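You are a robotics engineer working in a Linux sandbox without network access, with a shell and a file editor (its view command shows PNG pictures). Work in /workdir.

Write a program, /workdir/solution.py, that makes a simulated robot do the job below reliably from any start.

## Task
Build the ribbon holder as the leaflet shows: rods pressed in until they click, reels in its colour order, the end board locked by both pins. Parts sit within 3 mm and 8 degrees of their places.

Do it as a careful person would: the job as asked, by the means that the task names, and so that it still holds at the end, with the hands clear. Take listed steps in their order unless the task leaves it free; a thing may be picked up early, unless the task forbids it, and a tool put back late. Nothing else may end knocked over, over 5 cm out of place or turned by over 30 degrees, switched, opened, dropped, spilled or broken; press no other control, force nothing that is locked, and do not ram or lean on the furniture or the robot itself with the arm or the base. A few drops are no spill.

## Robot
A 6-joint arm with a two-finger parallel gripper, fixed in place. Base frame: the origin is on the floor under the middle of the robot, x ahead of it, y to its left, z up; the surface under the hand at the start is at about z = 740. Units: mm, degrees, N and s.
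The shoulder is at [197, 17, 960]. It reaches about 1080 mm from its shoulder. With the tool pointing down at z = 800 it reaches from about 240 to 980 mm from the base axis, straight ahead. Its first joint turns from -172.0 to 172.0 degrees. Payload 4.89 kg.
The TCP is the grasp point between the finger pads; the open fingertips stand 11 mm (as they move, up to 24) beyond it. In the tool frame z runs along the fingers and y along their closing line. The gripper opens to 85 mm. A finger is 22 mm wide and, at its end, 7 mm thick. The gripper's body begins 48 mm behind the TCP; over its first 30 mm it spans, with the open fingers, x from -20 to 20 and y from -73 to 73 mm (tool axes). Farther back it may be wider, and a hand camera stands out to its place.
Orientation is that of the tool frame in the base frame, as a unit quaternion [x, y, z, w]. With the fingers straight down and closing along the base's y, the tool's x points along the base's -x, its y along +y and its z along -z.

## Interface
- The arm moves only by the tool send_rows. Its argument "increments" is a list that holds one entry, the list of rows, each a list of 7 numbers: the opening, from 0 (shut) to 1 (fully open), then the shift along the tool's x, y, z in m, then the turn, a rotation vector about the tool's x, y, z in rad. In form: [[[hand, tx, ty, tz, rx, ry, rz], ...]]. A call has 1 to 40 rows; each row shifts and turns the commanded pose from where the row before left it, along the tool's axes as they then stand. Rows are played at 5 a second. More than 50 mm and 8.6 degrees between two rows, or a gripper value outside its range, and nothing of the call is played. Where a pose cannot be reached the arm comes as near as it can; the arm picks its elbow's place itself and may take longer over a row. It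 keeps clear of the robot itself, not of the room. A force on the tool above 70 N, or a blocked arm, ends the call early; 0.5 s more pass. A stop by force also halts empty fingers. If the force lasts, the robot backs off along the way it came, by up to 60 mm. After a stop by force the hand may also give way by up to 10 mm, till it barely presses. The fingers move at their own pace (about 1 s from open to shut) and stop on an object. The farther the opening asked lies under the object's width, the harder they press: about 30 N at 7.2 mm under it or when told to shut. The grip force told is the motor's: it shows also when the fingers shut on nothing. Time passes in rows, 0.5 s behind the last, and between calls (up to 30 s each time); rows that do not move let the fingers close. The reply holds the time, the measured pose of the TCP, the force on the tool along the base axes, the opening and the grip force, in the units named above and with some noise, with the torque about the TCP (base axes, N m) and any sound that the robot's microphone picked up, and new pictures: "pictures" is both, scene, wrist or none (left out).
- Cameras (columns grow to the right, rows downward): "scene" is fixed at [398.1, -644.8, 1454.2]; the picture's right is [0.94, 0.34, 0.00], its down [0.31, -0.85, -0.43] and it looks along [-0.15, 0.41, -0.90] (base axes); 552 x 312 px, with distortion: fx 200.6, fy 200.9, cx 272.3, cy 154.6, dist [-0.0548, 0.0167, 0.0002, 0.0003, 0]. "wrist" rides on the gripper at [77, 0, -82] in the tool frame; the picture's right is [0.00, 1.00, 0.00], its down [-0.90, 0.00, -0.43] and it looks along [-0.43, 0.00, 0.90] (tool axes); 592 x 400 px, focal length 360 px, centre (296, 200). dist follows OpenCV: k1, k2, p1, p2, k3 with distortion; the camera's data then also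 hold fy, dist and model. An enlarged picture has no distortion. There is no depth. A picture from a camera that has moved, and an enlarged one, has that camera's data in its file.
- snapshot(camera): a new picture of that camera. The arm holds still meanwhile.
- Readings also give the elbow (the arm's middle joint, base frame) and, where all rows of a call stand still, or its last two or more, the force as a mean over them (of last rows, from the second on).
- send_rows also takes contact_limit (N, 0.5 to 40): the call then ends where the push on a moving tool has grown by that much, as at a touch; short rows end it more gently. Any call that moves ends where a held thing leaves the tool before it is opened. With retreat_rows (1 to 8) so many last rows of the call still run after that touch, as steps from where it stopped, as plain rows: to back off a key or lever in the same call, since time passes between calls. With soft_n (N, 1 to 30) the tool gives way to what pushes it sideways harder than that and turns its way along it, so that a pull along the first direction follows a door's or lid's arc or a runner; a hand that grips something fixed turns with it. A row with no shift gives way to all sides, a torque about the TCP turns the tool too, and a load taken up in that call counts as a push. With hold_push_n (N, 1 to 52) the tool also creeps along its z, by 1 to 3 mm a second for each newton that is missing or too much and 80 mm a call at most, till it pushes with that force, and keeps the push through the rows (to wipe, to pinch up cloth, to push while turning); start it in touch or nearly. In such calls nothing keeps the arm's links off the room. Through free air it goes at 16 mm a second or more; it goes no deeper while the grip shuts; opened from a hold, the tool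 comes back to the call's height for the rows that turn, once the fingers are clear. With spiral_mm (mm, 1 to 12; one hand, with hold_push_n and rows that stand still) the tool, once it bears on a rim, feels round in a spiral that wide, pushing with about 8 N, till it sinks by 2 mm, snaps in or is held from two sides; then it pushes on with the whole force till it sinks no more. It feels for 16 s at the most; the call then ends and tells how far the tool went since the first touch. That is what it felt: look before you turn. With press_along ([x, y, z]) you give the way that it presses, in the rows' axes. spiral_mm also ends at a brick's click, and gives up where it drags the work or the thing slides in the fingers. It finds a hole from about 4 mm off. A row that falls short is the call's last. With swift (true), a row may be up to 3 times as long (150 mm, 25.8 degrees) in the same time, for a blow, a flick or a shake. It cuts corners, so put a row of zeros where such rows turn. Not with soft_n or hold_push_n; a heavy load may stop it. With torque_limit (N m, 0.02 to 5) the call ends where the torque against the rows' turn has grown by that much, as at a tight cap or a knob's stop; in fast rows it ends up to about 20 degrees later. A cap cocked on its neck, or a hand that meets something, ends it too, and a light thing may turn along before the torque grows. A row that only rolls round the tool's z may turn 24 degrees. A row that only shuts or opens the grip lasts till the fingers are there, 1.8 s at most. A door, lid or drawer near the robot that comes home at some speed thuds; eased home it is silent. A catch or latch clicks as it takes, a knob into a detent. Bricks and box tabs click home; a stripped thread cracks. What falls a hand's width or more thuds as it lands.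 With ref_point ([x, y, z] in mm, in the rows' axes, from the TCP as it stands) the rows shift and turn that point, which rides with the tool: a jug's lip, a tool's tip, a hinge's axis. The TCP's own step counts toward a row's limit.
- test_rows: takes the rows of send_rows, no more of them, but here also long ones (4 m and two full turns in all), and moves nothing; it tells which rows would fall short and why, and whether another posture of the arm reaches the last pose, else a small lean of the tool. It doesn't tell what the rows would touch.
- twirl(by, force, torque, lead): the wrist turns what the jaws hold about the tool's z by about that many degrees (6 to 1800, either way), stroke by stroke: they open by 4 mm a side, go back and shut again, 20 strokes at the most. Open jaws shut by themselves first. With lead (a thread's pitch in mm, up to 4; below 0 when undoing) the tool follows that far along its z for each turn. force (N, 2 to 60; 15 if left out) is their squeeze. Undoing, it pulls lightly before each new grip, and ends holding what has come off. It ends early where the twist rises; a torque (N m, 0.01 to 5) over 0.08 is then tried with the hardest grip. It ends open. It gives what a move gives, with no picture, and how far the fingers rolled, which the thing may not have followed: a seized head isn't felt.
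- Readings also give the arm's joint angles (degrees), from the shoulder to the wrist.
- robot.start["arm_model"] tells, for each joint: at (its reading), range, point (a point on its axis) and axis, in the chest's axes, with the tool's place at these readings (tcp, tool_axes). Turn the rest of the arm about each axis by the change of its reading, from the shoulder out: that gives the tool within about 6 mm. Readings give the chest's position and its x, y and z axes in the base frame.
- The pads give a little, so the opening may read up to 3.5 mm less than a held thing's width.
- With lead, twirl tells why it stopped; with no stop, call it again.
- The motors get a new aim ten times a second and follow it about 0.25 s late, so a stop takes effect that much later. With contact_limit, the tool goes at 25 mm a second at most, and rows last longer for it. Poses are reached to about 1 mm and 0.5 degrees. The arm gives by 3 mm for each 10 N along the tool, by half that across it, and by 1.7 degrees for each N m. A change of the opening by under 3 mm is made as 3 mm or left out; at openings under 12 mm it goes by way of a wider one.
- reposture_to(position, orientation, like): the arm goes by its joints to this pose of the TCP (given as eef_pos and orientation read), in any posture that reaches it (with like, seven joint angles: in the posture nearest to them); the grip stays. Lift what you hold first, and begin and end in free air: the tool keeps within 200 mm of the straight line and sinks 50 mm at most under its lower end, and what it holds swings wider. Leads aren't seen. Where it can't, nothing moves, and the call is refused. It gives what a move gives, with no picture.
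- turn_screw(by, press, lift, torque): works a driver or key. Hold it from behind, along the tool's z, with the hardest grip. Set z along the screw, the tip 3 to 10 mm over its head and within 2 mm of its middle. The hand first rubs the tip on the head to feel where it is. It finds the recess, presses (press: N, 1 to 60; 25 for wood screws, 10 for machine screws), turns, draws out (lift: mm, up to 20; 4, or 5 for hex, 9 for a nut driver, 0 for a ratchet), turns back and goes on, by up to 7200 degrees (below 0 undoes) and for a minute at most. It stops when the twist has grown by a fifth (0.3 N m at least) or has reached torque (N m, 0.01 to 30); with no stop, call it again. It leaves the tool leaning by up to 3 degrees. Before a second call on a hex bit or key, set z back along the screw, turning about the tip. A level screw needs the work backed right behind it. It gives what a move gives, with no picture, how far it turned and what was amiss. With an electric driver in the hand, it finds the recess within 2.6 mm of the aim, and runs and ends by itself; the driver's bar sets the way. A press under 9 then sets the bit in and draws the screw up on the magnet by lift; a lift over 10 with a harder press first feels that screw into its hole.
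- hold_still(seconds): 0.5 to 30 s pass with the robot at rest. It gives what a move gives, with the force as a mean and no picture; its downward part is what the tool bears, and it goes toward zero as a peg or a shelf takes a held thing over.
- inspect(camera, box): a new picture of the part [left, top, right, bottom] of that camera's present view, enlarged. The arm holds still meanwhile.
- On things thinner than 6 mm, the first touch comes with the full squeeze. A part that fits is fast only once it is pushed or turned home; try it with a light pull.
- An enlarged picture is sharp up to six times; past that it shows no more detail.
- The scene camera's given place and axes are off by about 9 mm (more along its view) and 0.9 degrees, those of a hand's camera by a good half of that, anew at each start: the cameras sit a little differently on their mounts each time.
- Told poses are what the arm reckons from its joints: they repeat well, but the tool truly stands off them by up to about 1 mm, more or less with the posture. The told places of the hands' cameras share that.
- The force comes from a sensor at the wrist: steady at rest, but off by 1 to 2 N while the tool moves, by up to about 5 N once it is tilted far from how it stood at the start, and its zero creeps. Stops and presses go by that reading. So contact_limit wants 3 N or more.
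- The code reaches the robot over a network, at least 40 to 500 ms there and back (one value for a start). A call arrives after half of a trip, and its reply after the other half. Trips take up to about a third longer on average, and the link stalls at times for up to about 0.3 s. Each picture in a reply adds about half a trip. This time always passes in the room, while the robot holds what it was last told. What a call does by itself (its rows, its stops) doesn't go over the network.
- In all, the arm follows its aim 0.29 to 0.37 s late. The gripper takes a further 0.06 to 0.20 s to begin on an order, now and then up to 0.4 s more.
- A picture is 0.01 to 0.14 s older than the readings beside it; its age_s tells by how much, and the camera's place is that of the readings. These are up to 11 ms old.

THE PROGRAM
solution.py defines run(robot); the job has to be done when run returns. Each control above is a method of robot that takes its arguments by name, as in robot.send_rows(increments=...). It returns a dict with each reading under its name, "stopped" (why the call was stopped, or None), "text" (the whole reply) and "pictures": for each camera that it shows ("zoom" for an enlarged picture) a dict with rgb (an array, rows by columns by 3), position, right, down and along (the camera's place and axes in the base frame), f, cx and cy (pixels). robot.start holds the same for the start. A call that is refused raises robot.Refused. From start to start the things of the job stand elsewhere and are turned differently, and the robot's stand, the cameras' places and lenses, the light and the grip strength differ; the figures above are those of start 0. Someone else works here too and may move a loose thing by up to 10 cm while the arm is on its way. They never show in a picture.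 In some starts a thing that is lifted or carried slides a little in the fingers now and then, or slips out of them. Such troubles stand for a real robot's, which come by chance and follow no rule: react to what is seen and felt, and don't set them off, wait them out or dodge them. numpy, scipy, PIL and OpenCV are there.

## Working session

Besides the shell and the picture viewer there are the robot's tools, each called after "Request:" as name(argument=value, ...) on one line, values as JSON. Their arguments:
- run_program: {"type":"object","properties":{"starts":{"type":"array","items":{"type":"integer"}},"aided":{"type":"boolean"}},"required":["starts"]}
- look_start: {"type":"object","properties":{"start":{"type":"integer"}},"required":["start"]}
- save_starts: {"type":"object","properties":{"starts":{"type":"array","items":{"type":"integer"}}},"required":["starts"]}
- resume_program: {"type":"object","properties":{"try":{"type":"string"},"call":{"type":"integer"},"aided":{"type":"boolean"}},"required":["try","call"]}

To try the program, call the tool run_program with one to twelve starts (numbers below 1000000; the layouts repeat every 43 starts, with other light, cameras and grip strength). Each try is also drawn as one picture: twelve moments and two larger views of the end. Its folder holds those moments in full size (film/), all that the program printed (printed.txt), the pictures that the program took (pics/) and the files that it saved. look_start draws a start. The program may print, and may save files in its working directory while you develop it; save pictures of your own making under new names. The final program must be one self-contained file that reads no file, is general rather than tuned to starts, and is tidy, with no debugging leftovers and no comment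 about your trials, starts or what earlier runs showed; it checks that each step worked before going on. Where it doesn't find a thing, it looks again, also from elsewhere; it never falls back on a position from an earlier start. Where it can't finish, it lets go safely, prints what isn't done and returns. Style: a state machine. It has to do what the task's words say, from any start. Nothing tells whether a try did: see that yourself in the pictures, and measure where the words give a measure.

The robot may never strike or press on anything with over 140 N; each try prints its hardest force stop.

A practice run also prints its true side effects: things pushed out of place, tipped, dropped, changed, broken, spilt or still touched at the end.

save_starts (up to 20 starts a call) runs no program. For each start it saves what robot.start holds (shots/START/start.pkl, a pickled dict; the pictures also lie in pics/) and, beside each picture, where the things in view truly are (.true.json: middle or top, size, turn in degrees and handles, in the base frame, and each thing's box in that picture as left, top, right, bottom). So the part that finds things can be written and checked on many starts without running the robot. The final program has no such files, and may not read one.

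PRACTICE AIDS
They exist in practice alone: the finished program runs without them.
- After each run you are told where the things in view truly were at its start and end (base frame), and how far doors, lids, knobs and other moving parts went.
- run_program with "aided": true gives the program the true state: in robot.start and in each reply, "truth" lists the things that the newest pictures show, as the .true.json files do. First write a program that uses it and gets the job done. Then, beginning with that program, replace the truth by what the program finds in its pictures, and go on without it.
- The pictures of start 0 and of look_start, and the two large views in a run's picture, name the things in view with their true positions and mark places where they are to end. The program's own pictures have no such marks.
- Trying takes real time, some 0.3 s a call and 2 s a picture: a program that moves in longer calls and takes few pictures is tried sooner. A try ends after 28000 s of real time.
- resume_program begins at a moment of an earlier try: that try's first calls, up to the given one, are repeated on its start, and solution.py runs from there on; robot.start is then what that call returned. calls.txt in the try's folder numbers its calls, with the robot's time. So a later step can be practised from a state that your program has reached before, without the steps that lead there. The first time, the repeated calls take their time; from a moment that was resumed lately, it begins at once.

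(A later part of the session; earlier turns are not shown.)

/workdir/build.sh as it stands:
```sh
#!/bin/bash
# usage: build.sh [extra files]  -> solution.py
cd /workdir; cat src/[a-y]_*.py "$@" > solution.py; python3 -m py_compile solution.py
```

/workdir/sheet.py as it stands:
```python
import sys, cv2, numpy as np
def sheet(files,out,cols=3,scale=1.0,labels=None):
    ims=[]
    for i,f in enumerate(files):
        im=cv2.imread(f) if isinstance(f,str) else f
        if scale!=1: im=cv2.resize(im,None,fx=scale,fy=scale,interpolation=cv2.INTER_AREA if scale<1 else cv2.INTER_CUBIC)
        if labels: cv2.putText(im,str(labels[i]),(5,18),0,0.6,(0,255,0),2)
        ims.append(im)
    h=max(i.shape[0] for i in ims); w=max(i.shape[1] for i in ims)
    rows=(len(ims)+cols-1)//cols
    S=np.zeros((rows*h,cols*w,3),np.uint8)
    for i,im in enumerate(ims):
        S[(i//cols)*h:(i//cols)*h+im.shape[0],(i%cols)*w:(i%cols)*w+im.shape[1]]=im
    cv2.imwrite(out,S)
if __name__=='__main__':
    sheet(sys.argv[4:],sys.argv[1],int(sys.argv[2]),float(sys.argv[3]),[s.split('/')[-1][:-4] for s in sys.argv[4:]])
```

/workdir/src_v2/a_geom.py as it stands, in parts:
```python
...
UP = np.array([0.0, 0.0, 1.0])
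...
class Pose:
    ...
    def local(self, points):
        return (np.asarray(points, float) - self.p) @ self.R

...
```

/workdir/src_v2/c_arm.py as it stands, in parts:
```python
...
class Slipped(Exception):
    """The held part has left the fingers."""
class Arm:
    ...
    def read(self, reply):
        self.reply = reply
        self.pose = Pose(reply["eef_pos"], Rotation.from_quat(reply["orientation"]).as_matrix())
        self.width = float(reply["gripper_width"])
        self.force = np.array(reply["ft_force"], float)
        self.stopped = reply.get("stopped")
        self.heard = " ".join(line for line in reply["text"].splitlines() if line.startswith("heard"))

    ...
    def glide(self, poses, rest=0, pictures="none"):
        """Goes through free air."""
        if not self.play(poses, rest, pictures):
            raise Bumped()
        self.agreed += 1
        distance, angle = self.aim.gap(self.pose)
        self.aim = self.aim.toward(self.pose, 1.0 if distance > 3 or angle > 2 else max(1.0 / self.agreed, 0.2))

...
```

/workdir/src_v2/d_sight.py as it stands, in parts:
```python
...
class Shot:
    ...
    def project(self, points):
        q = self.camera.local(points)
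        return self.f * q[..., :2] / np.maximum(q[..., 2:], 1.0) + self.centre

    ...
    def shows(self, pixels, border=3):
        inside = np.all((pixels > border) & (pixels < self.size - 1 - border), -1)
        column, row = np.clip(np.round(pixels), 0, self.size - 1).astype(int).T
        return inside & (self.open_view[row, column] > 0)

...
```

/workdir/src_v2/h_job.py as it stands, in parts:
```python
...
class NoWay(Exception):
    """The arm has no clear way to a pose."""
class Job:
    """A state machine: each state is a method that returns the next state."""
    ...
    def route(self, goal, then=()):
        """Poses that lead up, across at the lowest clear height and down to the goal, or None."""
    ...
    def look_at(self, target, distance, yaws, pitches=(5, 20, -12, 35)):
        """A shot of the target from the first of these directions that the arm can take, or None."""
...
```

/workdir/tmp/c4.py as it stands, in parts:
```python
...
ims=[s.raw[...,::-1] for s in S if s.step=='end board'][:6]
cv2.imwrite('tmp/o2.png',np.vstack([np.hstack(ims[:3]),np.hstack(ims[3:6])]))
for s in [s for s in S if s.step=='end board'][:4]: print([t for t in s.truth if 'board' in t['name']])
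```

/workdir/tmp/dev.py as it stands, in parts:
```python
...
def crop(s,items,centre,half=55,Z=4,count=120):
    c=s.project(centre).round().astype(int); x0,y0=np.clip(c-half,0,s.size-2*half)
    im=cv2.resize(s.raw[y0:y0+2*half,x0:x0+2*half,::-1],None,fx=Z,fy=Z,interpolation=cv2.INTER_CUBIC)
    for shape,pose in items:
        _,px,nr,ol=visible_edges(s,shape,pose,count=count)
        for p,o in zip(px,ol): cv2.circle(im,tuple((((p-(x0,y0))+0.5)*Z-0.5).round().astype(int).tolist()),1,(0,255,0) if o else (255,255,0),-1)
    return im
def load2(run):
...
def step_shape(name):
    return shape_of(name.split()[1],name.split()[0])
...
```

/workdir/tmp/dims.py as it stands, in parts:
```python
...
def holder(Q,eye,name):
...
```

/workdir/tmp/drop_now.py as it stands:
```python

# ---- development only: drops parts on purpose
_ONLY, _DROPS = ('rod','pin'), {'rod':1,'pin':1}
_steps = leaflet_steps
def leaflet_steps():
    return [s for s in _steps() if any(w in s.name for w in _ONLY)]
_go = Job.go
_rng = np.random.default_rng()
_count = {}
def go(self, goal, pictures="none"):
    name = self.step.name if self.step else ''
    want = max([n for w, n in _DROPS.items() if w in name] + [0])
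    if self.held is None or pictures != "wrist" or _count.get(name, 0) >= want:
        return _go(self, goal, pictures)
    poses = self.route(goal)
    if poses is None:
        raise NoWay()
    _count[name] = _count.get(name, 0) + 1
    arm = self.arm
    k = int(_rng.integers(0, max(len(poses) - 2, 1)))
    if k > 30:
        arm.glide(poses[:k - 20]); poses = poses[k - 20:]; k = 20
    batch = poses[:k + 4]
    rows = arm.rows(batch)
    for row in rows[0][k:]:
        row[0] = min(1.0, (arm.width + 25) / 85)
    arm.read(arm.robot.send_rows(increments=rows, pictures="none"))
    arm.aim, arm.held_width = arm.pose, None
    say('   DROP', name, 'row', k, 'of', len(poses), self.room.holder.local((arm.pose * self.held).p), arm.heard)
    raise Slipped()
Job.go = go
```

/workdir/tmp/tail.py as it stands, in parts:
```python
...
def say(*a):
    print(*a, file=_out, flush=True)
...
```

```bash
cd /workdir; cat > tmp/drop.py <<'E'

# ---- development only: drops parts on purpose
_ONLY, _DROPS = ONLY_, DROPS_
_QUICK = QUICK_
_rng = np.random.default_rng()
_count, _want = {}, {}
_next = Job.next_step
def next_step(self):
    for s in self.steps:
        if not any(w in s.name.split() for w in _ONLY):
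            s.done = True
    return _next(self)
Job.next_step = next_step
_finish = Job.finish
def finish(self):
    if self.step is not None and self.held is None and not self.step.done:
        say('   NOTE gave up', self.step.name); print('gave up', self.step.name)
        self.step.done = True
        return self.next_step
    return _finish(self)
Job.finish = finish
if _QUICK:
    MOST_TRIES = 5
    _search = Job.search
    def search(self):
        self.step.sweeps = 2
        if not self.step.views:
            return self.finish
        if len(self.step.views) == 3 and not getattr(self.step, 'seen', 0):
            self.step.seen = 1
            for spot, distance, yaw in self.step.views[1:]:
                self.look_at(spot, distance, yaw + np.array([0, -40, 40, -90, 90, 180]))
        return _search(self)
    Job.search = search
_go = Job.go
def go(self, goal, pictures="none"):
    name = self.step.name if self.step else ''
    if name not in _want:
        n = max([n for w, n in _DROPS.items() if w in name.split()] + [0])
        _want[name] = int(n) + (_rng.random() < n % 1)
    if self.held is None or pictures != "wrist" or _count.get(name, 0) >= _want[name]:
        return _go(self, goal, pictures)
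    poses = self.route(goal)
    if poses is None:
        raise NoWay()
    _count[name] = _count.get(name, 0) + 1
    arm = self.arm
    k = int(_rng.integers(0, max(len(poses) - 2, 1)))
    if k > 30:
        arm.glide(poses[:k - 20]); poses = poses[k - 20:]; k = 20
    batch = poses[:k + 4]
    rows = arm.rows(batch)
    for row in rows[0][k:]:
        row[0] = min(1.0, (arm.width + 25) / 85)
    arm.read(arm.robot.send_rows(increments=rows, pictures="none"))
    arm.aim, arm.held_width = arm.pose, None
    say('   NOTE DROP', name, 'row', k, 'of', len(poses), self.room.holder.local((arm.pose * self.held).p), arm.heard)
    raise Slipped()
Job.go = go
E
cat > mkdrop.sh <<'E'
#!/bin/bash
# usage: mkdrop.sh "('rod','pin')" "{'rod':1}" quick
sed -e "s/ONLY_, DROPS_/$1, $2/; s/QUICK_/$3/" tmp/drop.py > tmp/drop_now.py
./build.sh tmp/tail.py tmp/drop_now.py
E
./mkdrop.sh "('rod','pin','board','purple','red','orange','yellow')" "{'rod':0.4,'pin':1,'board':1,'reel':0.7}" 1
```

```text
(no output)
```

Request:
run_program(starts=[10,28,29,30,31,32,33,34,38,39,40,41], aided=true)

```text
start 10: the program ran to its end; ended at 538 s after 260 calls; force stops 0; side effects: none; picture: runs/024_start10/film.png
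truly, at the start (base frame, mm): locking pin middle [552.0, -642.0, 761.0], turned -5.0 degrees; locking pin middle [287.0, -535.0, 766.0], turned -149.0 degrees; end board middle [185.0, -529.0, 791.0], turned -149.0 degrees; red ribbon reel middle [839.0, -477.0, 776.0], turned 82.0 degrees; yellow ribbon reel middle [738.0, -389.0, 776.0], turned 82.0 degrees; green ribbon reel middle [899.0, -478.0, 776.0], turned 82.0 degrees; blue ribbon reel middle [810.0, -389.0, 776.0], turned 82.0 degrees; purple ribbon reel middle [717.0, -476.0, 776.0], turned 82.0 degrees; orange ribbon reel middle [882.0, -390.0, 776.0], turned 82.0 degrees; pink ribbon reel middle [780.0, -477.0, 776.0], turned 82.0 degrees; holder rod middle [242.0, -432.0, 771.0], turned 30.0 degrees; holder rod middle [269.0, -477.0, 771.0], turned 30.0 degrees
truly, at the end (base frame, mm): locking pin middle [522.0, -587.0, 764.0], turned 6.0 degrees; end board middle [384.0, -576.0, 754.0], turned -59.0 degrees; red ribbon reel middle [635.0, -487.0, 791.0], turned -90.0 degrees; yellow ribbon reel middle [610.0, -487.0, 791.0], turned -90.0 degrees; green ribbon reel middle [899.0, -478.0, 776.0], turned 110.0 degrees; blue ribbon reel middle [810.0, -389.0, 776.0], turned 110.0 degrees; purple ribbon reel middle [632.0, -563.0, 791.0], turned -87.0 degrees; orange ribbon reel middle [597.0, -563.0, 791.0], turned -89.0 degrees; pink ribbon reel middle [780.0, -477.0, 776.0], turned 110.0 degrees; holder rod middle [593.0, -487.0, 792.0], turned 85.0 degrees; holder rod middle [593.0, -563.0, 792.0], turned -88.0 degrees; ribbon holder leaflet middle [601.0, -849.0, 873.0], turned -178.0 degrees; rod rest middle [247.0, -492.0, 755.0], turned -149.0 degrees; reel cradle middle [809.0, -433.0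, 748.0], turned 180.0 degrees
gave up end board
gave up near pin
The ribbon holder is built.

start 28: the program ran to its end; ended at 442 s after 232 calls; force stops 0; side effects: none; picture: runs/024_start28/film.png
truly, at the start (base frame, mm): locking pin middle [458.0, 410.0, 761.0], turned 66.0 degrees; locking pin middle [500.0, 215.0, 766.0], turned -95.0 degrees; end board middle [436.0, 136.0, 791.0], turned -95.0 degrees; red ribbon reel middle [506.0, 841.0, 776.0], turned 160.0 degrees; yellow ribbon reel middle [398.0, 760.0, 776.0], turned 160.0 degrees; green ribbon reel middle [518.0, 900.0, 776.0], turned 160.0 degrees; blue ribbon reel middle [414.0, 830.0, 776.0], turned 160.0 degrees; purple ribbon reel middle [480.0, 722.0, 776.0], turned 160.0 degrees; orange ribbon reel middle [429.0, 901.0, 776.0], turned 160.0 degrees; pink ribbon reel middle [493.0, 783.0, 776.0], turned 160.0 degrees; holder rod middle [390.0, 239.0, 771.0], turned 84.0 degrees; holder rod middle [442.0, 234.0, 771.0], turned 84.0 degrees; rod rest middle [442.0, 208.0, 755.0], turned -95.0 degrees
truly, at the end (base frame, mm): locking pin middle [503.0, 313.0, 748.0], turned -93.0 degrees; locking pin middle [507.0, 333.0, 748.0], turned 112.0 degrees; end board middle [428.0, 415.0, 755.0], turned 90.0 degrees; red ribbon reel middle [465.0, 714.0, 768.0], turned 60.0 degrees; yellow ribbon reel middle [387.0, 561.0, 791.0], turned 179.0 degrees; green ribbon reel middle [518.0, 900.0, 776.0], turned -12.0 degrees; blue ribbon reel middle [414.0, 831.0, 776.0], turned 150.0 degrees; purple ribbon reel middle [463.0, 582.0, 791.0], turned 180.0 degrees; orange ribbon reel middle [463.0, 548.0, 791.0], turned 179.0 degrees; pink ribbon reel middle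 [493.0, 784.0, 776.0], turned -12.0 degrees; holder rod middle [387.0, 543.0, 792.0], turned 179.0 degrees; holder rod middle [463.0, 543.0, 792.0], turned 179.0 degrees; rod rest middle [442.0, 208.0, 755.0], turned -95.0 degrees; ribbon holder leaflet middle [742.0, 450.0, 873.0], turned -83.0 degrees; pom-pom packet middle [345.0, -55.0, 749.0], turned -12.0 degrees
gave up red reel
gave up end board
gave up far pin
gave up near pin
The ribbon holder is built.

start 29: the program ran to its end; ended at 493 s after 228 calls; force stops 0; side effects: none; picture: runs/024_start29/film.png
truly, at the start (base frame, mm): locking pin middle [503.0, 311.0, 761.0], turned 130.0 degrees; locking pin middle [546.0, 197.0, 761.0], turned -168.0 degrees; end board middle [321.0, 84.0, 791.0], turned -87.0 degrees; red ribbon reel middle [457.0, 695.0, 776.0], turned 164.0 degrees; yellow ribbon reel middle [354.0, 607.0, 776.0], turned 164.0 degrees; green ribbon reel middle [466.0, 754.0, 776.0], turned 164.0 degrees; blue ribbon reel middle [365.0, 679.0, 776.0], turned 164.0 degrees; purple ribbon reel middle [438.0, 574.0, 776.0], turned 164.0 degrees; orange ribbon reel middle [376.0, 750.0, 776.0], turned 164.0 degrees; pink ribbon reel middle [448.0, 637.0, 776.0], turned 164.0 degrees; holder rod middle [262.0, 180.0, 771.0], turned 91.0 degrees; holder rod middle [314.0, 182.0, 771.0], turned 91.0 degrees; ribbon holder leaflet middle [700.0, 370.0, 873.0], turned -96.0 degrees; reel cradle middle [409.0, 672.0, 748.0], turned -99.0 degrees
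truly, at the end (base frame, mm): locking pin middle [503.0, 321.0, 749.0], turned 26.0 degrees; locking pin middle [487.0, 372.0, 764.0], turned -139.0 degrees; end board middle [425.0, 388.0, 790.0], turned 90.0 degrees; red ribbon reel middle [386.0, 486.0, 781.0], turned 180.0 degrees; yellow ribbon reel middle [354.0, 608.0, 776.0], turned -36.0 degrees; green ribbon reel middle [466.0, 754.0, 776.0], turned 114.0 degrees; blue ribbon reel middle [365.0, 679.0, 776.0], turned 114.0 degrees; purple ribbon reel middle [463.0, 480.0, 791.0], turned 180.0 degrees; orange ribbon reel middle [405.0, 585.0, 773.0], turned 98.0 degrees; pink ribbon reel middle [448.0, 637.0, 776.0], turned 114.0 degrees; holder rod middle [283.0, 258.0, 761.0], turned 146.0 degrees; holder rod middle [463.0, 444.0, 792.0], turned 1.0 degrees; ribbon holder leaflet middle [700.0, 370.0, 873.0], turned -96.0 degrees; rod rest middle [317.0, 156.0, 755.0], turned -87.0 degrees; reel cradle middle [409.0, 672.0, 748.0], turned -99.0 degrees
gave up near rod
gave up orange reel
gave up yellow reel
gave up near pin
The ribbon holder is built.

start 30: the program ran to its end; ended at 466 s after 310 calls; force stops 0; side effects: none; picture: runs/024_start30/film.png
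truly, at the start (base frame, mm): locking pin middle [227.0, -561.0, 761.0], turned -86.0 degrees; locking pin middle [63.0, -653.0, 761.0], turned 71.0 degrees; end board middle [-2.0, -432.0, 791.0], turned 175.0 degrees; red ribbon reel middle [663.0, -522.0, 776.0], turned 68.0 degrees; yellow ribbon reel middle [587.0, -411.0, 776.0], turned 68.0 degrees; green ribbon reel middle [721.0, -537.0, 776.0], turned 68.0 degrees; blue ribbon reel middle [657.0, -429.0, 776.0], turned 68.0 degrees; purple ribbon reel middle [545.0, -491.0, 776.0], turned 68.0 degrees; orange ribbon reel middle [726.0, -447.0, 776.0], turned 68.0 degrees; pink ribbon reel middle [606.0, -507.0, 776.0], turned 68.0 degrees; holder rod middle [101.0, -387.0, 771.0], turned -7.0 degrees; holder rod middle [97.0, -439.0, 771.0], turned -7.0 degrees; reel cradle middle [645.0, -472.0, 748.0], turned 165.0 degrees
truly, at the end (base frame, mm): locking pin middle [227.0, -561.0, 761.0], turned -111.0 degrees; locking pin middle [322.0, -537.0, 764.0], turned 82.0 degrees; end board middle [-2.0, -432.0, 791.0], turned 175.0 degrees; red ribbon reel middle [434.0, -437.0, 791.0], turned -90.0 degrees; yellow ribbon reel middle [409.0, -437.0, 791.0], turned -89.0 degrees; green ribbon reel middle [721.0, -537.0, 776.0], turned -60.0 degrees; blue ribbon reel middle [657.0, -429.0, 776.0], turned -56.0 degrees; purple ribbon reel middle [432.0, -513.0, 791.0], turned 90.0 degrees; orange ribbon reel middle [397.0, -513.0, 791.0], turned 90.0 degrees; pink ribbon reel middle [606.0, -507.0, 776.0], turned -57.0 degrees; holder rod middle [393.0, -437.0, 792.0], turned -87.0 degrees; holder rod middle [393.0, -513.0, 792.0], turned -83.0 degrees; ribbon holder leaflet middle [404.0, -749.0,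 873.0], turned -180.0 degrees; rod rest middle [70.0, -438.0, 755.0], turned 175.0 degrees; reel cradle middle [645.0, -472.0, 748.0], turned 165.0 degrees
gave up end board
gave up near pin
The ribbon holder is built.

start 31: the program ran to its end; ended at 491 s after 242 calls; force stops 0; side effects: rh purple on the floor; picture: runs/024_start31/film.png
truly, at the start (base frame, mm): locking pin middle [299.0, -457.0, 761.0], turned 93.0 degrees; locking pin middle [189.0, -601.0, 761.0], turned -87.0 degrees; end board middle [78.0, -420.0, 791.0], turned -169.0 degrees; red ribbon reel middle [756.0, -523.0, 776.0], turned 71.0 degrees; yellow ribbon reel middle [673.0, -417.0, 776.0], turned 71.0 degrees; green ribbon reel middle [815.0, -535.0, 776.0], turned 71.0 degrees; blue ribbon reel middle [744.0, -431.0, 776.0], turned 71.0 degrees; purple ribbon reel middle [636.0, -499.0, 776.0], turned 71.0 degrees; orange ribbon reel middle [814.0, -445.0, 776.0], turned 71.0 degrees; pink ribbon reel middle [698.0, -511.0, 776.0], turned 71.0 degrees; holder rod middle [165.0, -348.0, 771.0], turned 9.0 degrees; holder rod middle [174.0, -400.0, 771.0], turned 9.0 degrees; rod rest middle [149.0, -406.0, 755.0], turned -169.0 degrees
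truly, at the end (base frame, mm): locking pin middle [286.0, -491.0, 748.0], turned 26.0 degrees; locking pin middle [418.0, -524.0, 763.0], turned -15.0 degrees; end board middle [248.0, -456.0, 761.0], turned -13.0 degrees; red ribbon reel middle [536.0, -436.0, 781.0], turned -90.0 degrees; yellow ribbon reel middle [511.0, -437.0, 781.0], turned -90.0 degrees; green ribbon reel middle [815.0, -535.0, 776.0], turned 75.0 degrees; blue ribbon reel middle [740.0, -431.0, 776.0], turned -21.0 degrees; purple ribbon reel middle [1970.0, 432.0, 27.0], turned 21.0 degrees; orange ribbon reel middle [718.0, -483.0, 773.0], turned -173.0 degrees; pink ribbon reel middle [673.0, -503.0, 779.0], turned -23.0 degrees; holder rod middle [493.0, -513.0, 792.0], turned -84.0 degrees; holder rod middle [325.0, -507.0, 746.0], turned -78.0 degrees; rod rest middle [149.0, -407.0, 755.0], turned -169.0 degrees; ribbon holder leaflet middle [543.0, -764.0, 873.0], turned -179.0 degrees; pom-pom packet middle [-105.0, -395.0, 749.0], turned -102.0 degrees
gave up near rod
gave up purple reel
gave up orange reel
gave up end board
gave up far pin
gave up near pin
The ribbon holder is built.

start 32: the program ran to its end; ended at 414 s after 219 calls; force stops 0; side effects: none; picture: runs/024_start32/film.png
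truly, at the start (base frame, mm): locking pin middle [285.0, -574.0, 761.0], turned 20.0 degrees; locking pin middle [104.0, -614.0, 766.0], turned -179.0 degrees; end board middle [19.0, -557.0, 791.0], turned -179.0 degrees; red ribbon reel middle [723.0, -456.0, 776.0], turned 76.0 degrees; yellow ribbon reel middle [631.0, -357.0, 776.0], turned 76.0 degrees; green ribbon reel middle [782.0, -463.0, 776.0], turned 76.0 degrees; blue ribbon reel middle [703.0, -365.0, 776.0], turned 76.0 degrees; purple ribbon reel middle [602.0, -442.0, 776.0], turned 76.0 degrees; orange ribbon reel middle [774.0, -373.0, 776.0], turned 76.0 degrees; pink ribbon reel middle [664.0, -449.0, 776.0], turned 76.0 degrees; holder rod middle [117.0, -502.0, 771.0], turned -1.0 degrees; holder rod middle [118.0, -554.0, 771.0], turned -1.0 degrees; rod rest middle [91.0, -556.0, 755.0], turned -179.0 degrees; ribbon holder leaflet middle [524.0, -818.0, 873.0], turned -165.0 degrees
truly, at the end (base frame, mm): locking pin middle [315.0, -584.0, 749.0], turned 84.0 degrees; locking pin middle [372.0, -587.0, 764.0], turned -179.0 degrees; end board middle [388.0, -526.0, 790.0], turned 0.0 degrees; red ribbon reel middle [721.0, -493.0, 765.0], turned 178.0 degrees; yellow ribbon reel middle [463.0, -487.0, 791.0], turned -90.0 degrees; green ribbon reel middle [783.0, -462.0, 776.0], turned 83.0 degrees; blue ribbon reel middle [703.0, -364.0, 776.0], turned 84.0 degrees; purple ribbon reel middle [482.0, -563.0, 791.0], turned 90.0 degrees; orange ribbon reel middle [447.0, -563.0, 791.0], turned 89.0 degrees; pink ribbon reel middle [664.0, -449.0, 776.0], turned -96.0 degrees; holder rod middle [443.0, -487.0, 792.0], turned 86.0 degrees; holder rod middle [443.0, -563.0, 792.0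], turned 89.0 degrees; ribbon holder leaflet middle [524.0, -818.0, 873.0], turned -165.0 degrees; rod rest middle [91.0, -556.0, 755.0], turned -179.0 degrees; reel cradle middle [698.0, -408.0, 748.0], turned 174.0 degrees
gave up red reel
gave up near pin
The ribbon holder is built.

start 33: the program ran to its end; ended at 560 s after 312 calls; force stops 0; side effects: none; picture: runs/024_start33/film.png
truly, at the start (base frame, mm): locking pin middle [165.0, -532.0, 766.0], turned -179.0 degrees; locking pin middle [122.0, -617.0, 761.0], turned 107.0 degrees; end board middle [30.0, -477.0, 791.0], turned -179.0 degrees; red ribbon reel middle [707.0, -481.0, 776.0], turned 89.0 degrees; yellow ribbon reel middle [596.0, -406.0, 776.0], turned 89.0 degrees; green ribbon reel middle [767.0, -474.0, 776.0], turned 89.0 degrees; blue ribbon reel middle [667.0, -397.0, 776.0], turned 89.0 degrees; purple ribbon reel middle [586.0, -495.0, 776.0], turned 89.0 degrees; orange ribbon reel middle [739.0, -389.0, 776.0], turned 89.0 degrees; pink ribbon reel middle [649.0, -488.0, 776.0], turned 89.0 degrees; holder rod middle [127.0, -421.0, 771.0], turned 0.0 degrees; holder rod middle [128.0, -473.0, 771.0], turned 0.0 degrees; rod rest middle [102.0, -475.0, 755.0], turned -179.0 degrees
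truly, at the end (base frame, mm): locking pin middle [322.0, -587.0, 764.0], turned 125.0 degrees; end board middle [338.0, -525.0, 790.0], turned -180.0 degrees; red ribbon reel middle [434.0, -487.0, 791.0], turned -86.0 degrees; yellow ribbon reel middle [611.0, -404.0, 779.0], turned -175.0 degrees; green ribbon reel middle [767.0, -474.0, 776.0], turned -83.0 degrees; blue ribbon reel middle [667.0, -397.0, 776.0], turned 97.0 degrees; purple ribbon reel middle [432.0, -563.0, 791.0], turned 90.0 degrees; orange ribbon reel middle [398.0, -563.0, 791.0], turned 90.0 degrees; pink ribbon reel middle [649.0, -488.0, 776.0], turned -83.0 degrees; holder rod middle [393.0, -487.0, 792.0], turned -86.0 degrees; holder rod middle [393.0, -563.0, 792.0], turned 86.0 degrees; ribbon holder leaflet middle [354.0, -817.0, 873.0], turned 174.0 degrees; rod rest middle [102.0, -479.0, 755.0], turned 180.0 degrees; reel cradle middle [673.0, -441.0, 748.0], turned -173.0 degrees
gave up yellow reel
gave up near pin
The ribbon holder is built.

start 34: the program ran to its end; ended at 443 s after 254 calls; force stops 0; side effects: none; picture: runs/024_start34/film.png
truly, at the start (base frame, mm): locking pin middle [344.0, -404.0, 761.0], turned -6.0 degrees; locking pin middle [182.0, -535.0, 766.0], turned 165.0 degrees; end board middle [116.0, -457.0, 791.0], turned 165.0 degrees; red ribbon reel middle [844.0, -426.0, 776.0], turned 80.0 degrees; yellow ribbon reel middle [746.0, -333.0, 776.0], turned 80.0 degrees; green ribbon reel middle [904.0, -428.0, 776.0], turned 80.0 degrees; blue ribbon reel middle [818.0, -337.0, 776.0], turned 80.0 degrees; purple ribbon reel middle [723.0, -420.0, 776.0], turned 80.0 degrees; orange ribbon reel middle [890.0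, -340.0, 776.0], turned 80.0 degrees; pink ribbon reel middle [785.0, -423.0, 776.0], turned 80.0 degrees; holder rod middle [225.0, -431.0, 771.0], turned -16.0 degrees; holder rod middle [211.0, -481.0, 771.0], turned -16.0 degrees; reel cradle middle [816.0, -381.0, 748.0], turned 177.0 degrees
truly, at the end (base frame, mm): locking pin middle [472.0, -537.0, 764.0], turned 155.0 degrees; end board middle [351.0, -513.0, 753.0], turned 165.0 degrees; red ribbon reel middle [585.0, -437.0, 781.0], turned -90.0 degrees; yellow ribbon reel middle [559.0, -436.0, 781.0], turned -90.0 degrees; green ribbon reel middle [904.0, -428.0, 776.0], turned 87.0 degrees; blue ribbon reel middle [858.0, -332.0, 767.0], turned -162.0 degrees; purple ribbon reel middle [684.0, -438.0, 768.0], turned 167.0 degrees; orange ribbon reel middle [798.0, -368.0, 773.0], turned -171.0 degrees; pink ribbon reel middle [785.0, -424.0, 776.0], turned 88.0 degrees; holder rod middle [543.0, -513.0, 792.0], turned -86.0 degrees; holder rod middle [343.0, -463.0, 746.0], turned -51.0 degrees; ribbon holder leaflet middle [558.0, -763.0, 873.0], turned -171.0 degrees; rod rest middle [185.0, -476.0, 755.0], turned 165.0 degrees; reel cradle middle [816.0, -380.0, 748.0], turned 177.0 degrees
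gave up near rod
gave up purple reel
gave up orange reel
gave up end board
gave up near pin
The ribbon holder is built.

start 38: the program ran to its end; ended at 663 s after 382 calls; force stops 0; side effects: none; picture: runs/024_start38/film.png
truly, at the start (base frame, mm): locking pin middle [496.0, 363.0, 761.0], turned -142.0 degrees; locking pin middle [628.0, 295.0, 761.0], turned -87.0 degrees; end board middle [332.0, 168.0, 791.0], turned -98.0 degrees; red ribbon reel middle [503.0, 807.0, 776.0], turned 170.0 degrees; yellow ribbon reel middle [411.0, 709.0, 776.0], turned 170.0 degrees; green ribbon reel middle [506.0, 867.0, 776.0], turned 170.0 degrees; blue ribbon reel middle [414.0, 781.0, 776.0], turned 170.0 degrees; purple ribbon reel middle [498.0, 685.0, 776.0], turned 170.0 degrees; orange ribbon reel middle [417.0, 853.0, 776.0], turned 170.0 degrees; pink ribbon reel middle [500.0, 748.0, 776.0], turned 170.0 degrees; holder rod middle [293.0, 273.0, 771.0], turned 80.0 degrees; holder rod middle [345.0, 266.0, 771.0], turned 80.0 degrees; rod rest middle [343.0, 239.0, 755.0], turned -98.0 degrees; pom-pom packet middle [345.0, -55.0, 749.0], turned -12.0 degrees
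truly, at the end (base frame, mm): locking pin middle [496.0, 363.0, 761.0], turned -142.0 degrees; locking pin middle [628.0, 295.0, 761.0], turned -87.0 degrees; end board middle [427.0, 460.0, 797.0], turned -89.0 degrees; red ribbon reel middle [389.0, 586.0, 781.0], turned 179.0 degrees; yellow ribbon reel middle [414.0, 740.0, 778.0], turned -105.0 degrees; green ribbon reel middle [506.0, 867.0, 776.0], turned -167.0 degrees; blue ribbon reel middle [415.0, 781.0, 776.0], turned 178.0 degrees; purple ribbon reel middle [463.0, 582.0, 791.0], turned 0.0 degrees; orange ribbon reel middle [463.0, 548.0, 791.0], turned 178.0 degrees; pink ribbon reel middle [500.0, 748.0, 776.0], turned -167.0 degrees; holder rod middle [463.0, 543.0, 792.0], turned 51.0 degrees; holder rod middle [482.0, 517.0, 760.0], turned -180.0 degrees; rod rest middle [343.0, 239.0, 755.0], turned -98.0 degrees; ribbon holder leaflet middle [709.0, 554.0, 873.0], turned -104.0 degrees
gave up near rod
gave up yellow reel
gave up end board
gave up far pin
gave up near pin
The ribbon holder is built.

start 39: the program ran to its end; ended at 464 s after 251 calls; force stops 0; side effects: none; picture: runs/024_start39/film.png
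truly, at the start (base frame, mm): locking pin middle [251.0, -575.0, 761.0], turned 14.0 degrees; locking pin middle [93.0, -575.0, 766.0], turned -164.0 degrees; end board middle [-4.0, -542.0, 791.0], turned -164.0 degrees; red ribbon reel middle [646.0, -537.0, 776.0], turned 95.0 degrees; yellow ribbon reel middle [527.0, -473.0, 776.0], turned 95.0 degrees; green ribbon reel middle [705.0, -524.0, 776.0], turned 95.0 degrees; blue ribbon reel middle [598.0, -457.0, 776.0], turned 95.0 degrees; purple ribbon reel middle [527.0, -563.0, 776.0], turned 95.0 degrees; orange ribbon reel middle [668.0, -442.0, 776.0], turned 95.0 degrees; pink ribbon reel middle [588.0, -550.0, 776.0], turned 95.0 degrees; holder rod middle [76.0, -463.0, 771.0], turned 15.0 degrees; holder rod middle [90.0, -513.0, 771.0], turned 15.0 degrees; rod rest middle [65.0, -522.0, 755.0], turned -164.0 degrees; pom-pom packet middle [-205.0, -495.0, 749.0], turned -102.0 degrees
truly, at the end (base frame, mm): locking pin middle [159.0, -600.0, 748.0], turned -137.0 degrees; locking pin middle [88.0, -567.0, 768.0], turned -158.0 degrees; end board middle [160.0, -545.0, 772.0], turned 173.0 degrees; red ribbon reel middle [435.0, -540.0, 781.0], turned 90.0 degrees; yellow ribbon reel middle [410.0, -541.0, 781.0], turned 90.0 degrees; green ribbon reel middle [705.0, -524.0, 776.0], turned 103.0 degrees; blue ribbon reel middle [601.0, -456.0, 776.0], turned -172.0 degrees; purple ribbon reel middle [432.0, -613.0, 791.0], turned 90.0 degrees; orange ribbon reel middle [397.0, -613.0, 791.0], turned 90.0 degrees; pink ribbon reel middle [589.0, -550.0, 776.0], turned 103.0 degrees; holder rod middle [393.0, -613.0, 792.0], turned 28.0 degrees; holder rod middle [218.0, -461.0, 753.0],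 turned 122.0 degrees; rod rest middle [65.0, -522.0, 755.0], turned -164.0 degrees; ribbon holder leaflet middle [271.0, -819.0, 873.0], turned 173.0 degrees
gave up near rod
gave up end board
gave up far pin
gave up near pin
The ribbon holder is built.

start 40: the program ran to its end; ended at 403 s after 243 calls; force stops 0; side effects: none; picture: runs/024_start40/film.png
truly, at the start (base frame, mm): locking pin middle [325.0, -476.0, 761.0], turned -163.0 degrees; locking pin middle [188.0, -425.0, 766.0], turned 178.0 degrees; end board middle [106.0, -364.0, 791.0], turned 178.0 degrees; red ribbon reel middle [771.0, -507.0, 776.0], turned 65.0 degrees; yellow ribbon reel middle [701.0, -392.0, 776.0], turned 65.0 degrees; green ribbon reel middle [828.0, -525.0, 776.0], turned 65.0 degrees; blue ribbon reel middle [769.0, -414.0, 776.0], turned 65.0 degrees; purple ribbon reel middle [655.0, -470.0, 776.0], turned 65.0 degrees; orange ribbon reel middle [838.0, -436.0, 776.0], turned 65.0 degrees; pink ribbon reel middle [715.0, -489.0, 776.0], turned 65.0 degrees; holder rod middle [206.0, -313.0, 771.0], turned -3.0 degrees; holder rod middle [205.0, -365.0, 771.0], turned -3.0 degrees; rod rest middle [178.0, -366.0, 755.0], turned 178.0 degrees; reel cradle middle [756.0, -456.0, 748.0], turned 162.0 degrees
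truly, at the end (base frame, mm): locking pin middle [253.0, -471.0, 749.0], turned -123.0 degrees; locking pin middle [411.0, -536.0, 775.0], turned -161.0 degrees; end board middle [294.0, -472.0, 757.0], turned 178.0 degrees; red ribbon reel middle [532.0, -437.0, 791.0], turned -89.0 degrees; yellow ribbon reel middle [737.0, -392.0, 768.0], turned -143.0 degrees; green ribbon reel middle [828.0, -525.0, 776.0], turned -108.0 degrees; blue ribbon reel middle [771.0, -415.0, 776.0], turned 74.0 degrees; purple ribbon reel middle [532.0, -513.0, 791.0], turned 90.0 degrees; orange ribbon reel middle [499.0, -513.0, 791.0], turned -90.0 degrees; pink ribbon reel middle [715.0, -489.0, 776.0], turned 128.0 degrees; holder rod middle [493.0, -437.0, 792.0], turned -66.0 degrees; holder rod middle [493.0, -513.0, 792.0], turned 21.0 degrees; ribbon holder leaflet middle [573.0, -752.0, 873.0], turned -174.0 degrees; rod rest middle [178.0, -366.0, 755.0], turned 178.0 degrees; reel cradle middle [756.0, -456.0, 748.0], turned 162.0 degrees
gave up yellow reel
gave up end board
gave up far pin
gave up near pin
The ribbon holder is built.

start 41: the program ran to its end; ended at 748 s after 366 calls; force stops 0; side effects: none; picture: runs/024_start41/film.png
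truly, at the start (base frame, mm): locking pin middle [347.0, -578.0, 761.0], turned 1.0 degrees; locking pin middle [193.0, -546.0, 761.0], turned -5.0 degrees; end board middle [109.0, -422.0, 791.0], turned 179.0 degrees; red ribbon reel middle [741.0, -579.0, 776.0], turned 86.0 degrees; yellow ribbon reel middle [634.0, -497.0, 776.0], turned 86.0 degrees; green ribbon reel middle [801.0, -576.0, 776.0], turned 86.0 degrees; blue ribbon reel middle [706.0, -493.0, 776.0], turned 86.0 degrees; purple ribbon reel middle [619.0, -586.0, 776.0], turned 86.0 degrees; orange ribbon reel middle [778.0, -489.0, 776.0], turned 86.0 degrees; pink ribbon reel middle [682.0, -583.0, 776.0], turned 86.0 degrees; holder rod middle [208.0, -370.0, 771.0], turned -3.0 degrees; holder rod middle [208.0, -422.0, 771.0], turned -3.0 degrees
truly, at the end (base frame, mm): locking pin middle [344.0, -655.0, 749.0], turned -55.0 degrees; locking pin middle [422.0, -587.0, 764.0], turned -15.0 degrees; end board middle [296.0, -494.0, 789.0], turned 65.0 degrees; red ribbon reel middle [455.0, -538.0, 766.0], turned 24.0 degrees; yellow ribbon reel middle [511.0, -487.0, 791.0], turned -89.0 degrees; green ribbon reel middle [801.0, -575.0, 776.0], turned -87.0 degrees; blue ribbon reel middle [706.0, -493.0, 776.0], turned 93.0 degrees; purple ribbon reel middle [532.0, -563.0, 791.0], turned 90.0 degrees; orange ribbon reel middle [499.0, -564.0, 791.0], turned -90.0 degrees; pink ribbon reel middle [682.0, -582.0, 776.0], turned -87.0 degrees; holder rod middle [493.0, -487.0, 792.0], turned 90.0 degrees; holder rod middle [493.0, -563.0, 792.0], turned -87.0 degrees; ribbon holder leaflet middle [352.0, -806.0, 873.0], turned -175.0 degrees; rod rest middle [181.0, -423.0, 755.0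], turned 179.0 degrees; reel cradle middle [708.0, -537.0, 748.0], turned -177.0 degrees
gave up red reel
gave up end board
gave up near pin
The ribbon holder is built.
```

```bash
cd /workdir; cat > tmp/drops.py <<'E'
import sys,re,glob
for d in sorted(sum((glob.glob(f'/workdir/runs/{a}*') for a in sys.argv[1:]),[])):
    L=open(d+'/trace.txt').read().splitlines(); cur=None; out=[]
    for l in L:
        m=re.match(r'\[(\d+)s c(\d+)\] (\w+) (.*)',l)
        if 'NOTE DROP' in l:
            if cur: out.append(cur)
            cur=[l.split('DROP ')[1].split(' row')[0],[]]
        elif cur:
            if m and m[4].strip()!=cur[0]: out.append(cur); cur=None
            elif m and m[3] not in('next_step','after_slip','let_go') : cur[1].append(m[3][:4])
            elif 'gave up' in l: cur[1].append('GAVE-UP')
            elif 'confirm False' in l: cur[1].append('cF')
            elif 'discover' in l: cur[1].append('-' if l.strip().endswith('None') else '+')
            elif 'EXC' in l and 'Slipped None' not in l: cur[1].append(l.split()[1])
    if cur: out.append(cur)
    for n,s in out: print(d.split('/')[-1],n,':',' '.join(s)[:210])
E
python3 tmp/drops.py 024 | sort -k3,3 -s | sed 's/024_start//; s/loca sear/S/g'
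```

```text
10 end board : S - - + loca appr fini GAVE-UP
28 end board : S - - + loca appr fini GAVE-UP
29 end board : S + loca appr take carr fit_ chec
31 end board : S + loca appr fini GAVE-UP
32 end board : S + loca appr take carr fit_ chec
33 end board : S + loca appr take carr fit_ chec
34 end board : S + loca appr fini GAVE-UP
38 end board : S + loca appr take carr fit_ back carr fit_ back carr fit_ back put_ loca appr take carr fit_ back carr fit_ back carr fit_ back put_ loca appr take carr fit_ back carr fit_ back carr fit_ back put_ fin
39 end board : S - - - fini GAVE-UP
40 end board : S + loca appr fini GAVE-UP
41 end board : S + loca cF - S - - - - - fini GAVE-UP
10 far pin : loca appr take carr fit_ chec
28 far pin : loca cF - S - + loca appr fini GAVE-UP
29 far pin : loca appr take carr fit_ chec
30 far pin : loca appr take carr fit_ chec
31 far pin : loca appr fini GAVE-UP
32 far pin : loca appr take carr fit_ chec
33 far pin : loca appr take carr put_ Bumped afte S + loca appr take carr fit_ chec
34 far pin : loca appr take carr fit_ chec
40 far pin : S + loca cF - S + fini GAVE-UP
41 far pin : S + loca appr take carr fit_ chec
10 orange reel : S - + loca appr take carr fit_ back carr Slipped S + loca appr take carr fit_ chec
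10 red reel : chec S + loca appr take carr fit_ chec
28 purple reel : S + loca appr take carr fit_ chec
28 red reel : chec S - - + loca appr take carr put_ loca cF - S + fini GAVE-UP
29 orange reel : S - + loca appr fini GAVE-UP
30 purple reel : S + loca appr cF + loca appr take carr fit_ chec
30 orange reel : S + loca appr take carr fit_ chec
30 red reel : S + loca appr take carr fit_ chec
30 yellow reel : S + loca appr take carr fit_ chec
31 purple reel : S - - - fini GAVE-UP
31 orange reel : S + loca cF - S - - - - - fini GAVE-UP
31 red reel : S + loca appr take carr fit_ chec
31 yellow reel : S - + loca appr take carr fit_ chec
32 red reel : chec S - - - - - - fini GAVE-UP
33 purple reel : S + loca appr take carr fit_ chec
33 orange reel : S + loca appr take carr fit_ chec
33 red reel : S + loca appr take carr fit_ chec
33 yellow reel : S - - - fini GAVE-UP
34 purple reel : chec S + loca appr take loca appr take loca appr take fini GAVE-UP
34 orange reel : S - - - fini GAVE-UP
34 red reel : S + loca appr take carr fit_ chec
34 yellow reel : S + loca appr take carr fit_ chec
38 purple reel : S + loca appr take carr fit_ back carr fit_ chec
38 yellow reel : chec S + loca cF - S - - - - - - + loca cF - fini GAVE-UP
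39 orange reel : S - - + loca cF - S + loca appr take carr fit_ back carr fit_ chec
39 red reel : chec S + loca appr take carr fit_ chec
39 yellow reel : S + loca appr take carr fit_ chec
40 purple reel : chec S + loca appr take carr fit_ chec
40 orange reel : chec S - + loca appr take carr fit_ chec
40 yellow reel : chec S - + loca cF - S - + loca cF - fini GAVE-UP
41 purple reel : S + loca appr take carr fit_ chec
41 red reel : S + loca appr fini GAVE-UP
29 near rod : S - - - fini GAVE-UP
31 far rod : loca appr take carr fit_ chec
33 near rod : S - + loca appr take carr fit_ chec
34 far rod : loca appr take carr fit_ chec
38 far rod : loca appr take carr fit_ chec
39 far rod : loca appr take carr fit_ chec
41 near rod : S + loca appr take carr fit_ chec
```

```bash
cd /workdir; cat > tmp/ds.py <<'E'
# cases: for each run and step with a search, the shots of that search and the truth of the loose part
exec(open('/workdir/tmp/dev.py').read())
def true_name(step): 
    a,b=step.split(); return {'rod':'holder rod','pin':'locking pin','board':'end board'}.get(b) or a+' ribbon reel'
def cases(runs):
    out=[]
    for run in runs:
        S=load2(run); i=0
        while i<len(S):
            if S[i].tag=='search' and S[i-1].tag!='search':
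                j=i
                while j<len(S) and S[j].tag in('search','locate','approach') and S[j].step==S[i].step: j+=1
                shots=S[i:j]; name=true_name(S[i].step); shape=step_shape(S[i].step)
                known=[p.p for sh,p,m in S[i].things if sh is shape]
                ts={tuple(t['centre']):t for s in shots for t in s.truth or [] if t['name']==name and all(np.linalg.norm(np.array(t['centre'])-k)>12 for k in known)}
                out.append(dict(run=run,step=S[i].step,shape=shape,shots=shots,truth=list(ts.values()),all=S))
                i=j
            else: i+=1
    return out
def runs_of(*ps): return [d.split('/')[-1] for p in ps for d in sorted(glob.glob(f'/workdir/runs/{p}*'))]
E
cat > tmp/c6.py <<'E'
exec(open('/workdir/tmp/ds.py').read())
C=cases(runs_of('024'))
for kind in ('reel','pin','rod','board'):
    ims=[]
    for c in C:
        if c['shape'].kind!=kind or not c['truth']: continue
        t=c['truth'][-1]; p=np.array(t['centre'],float)
        ss=[s for s in c['shots'] if s.shows(s.project(p[None]),20)[0]]
        if not ss: continue
        s=ss[0]; half={'reel':70,'pin':60,'rod':110,'board':130}[kind]
        im=crop(s,[],p,half=half,Z=1); im=cv2.resize(im,(240,240),interpolation=cv2.INTER_CUBIC)
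        cv2.putText(im,f"{c['run'][-2:]} {c['step'].split()[0]} t{t['tilt']} z{p[2]-740:.0f}",(3,14),0,0.45,(255,0,0),1); ims.append(im)
    while len(ims)%8: ims.append(ims[0]*0)
    cv2.imwrite(f'tmp/o_{kind}.png',np.vstack([np.hstack(ims[k:k+8]) for k in range(0,len(ims),8)]))
a=[cv2.imread(f'tmp/o_{k}.png') for k in ('pin','rod','board')]
cv2.imwrite('tmp/o2.png',np.vstack(a))
E
python3 tmp/c6.py
```

```text
(no output)
```

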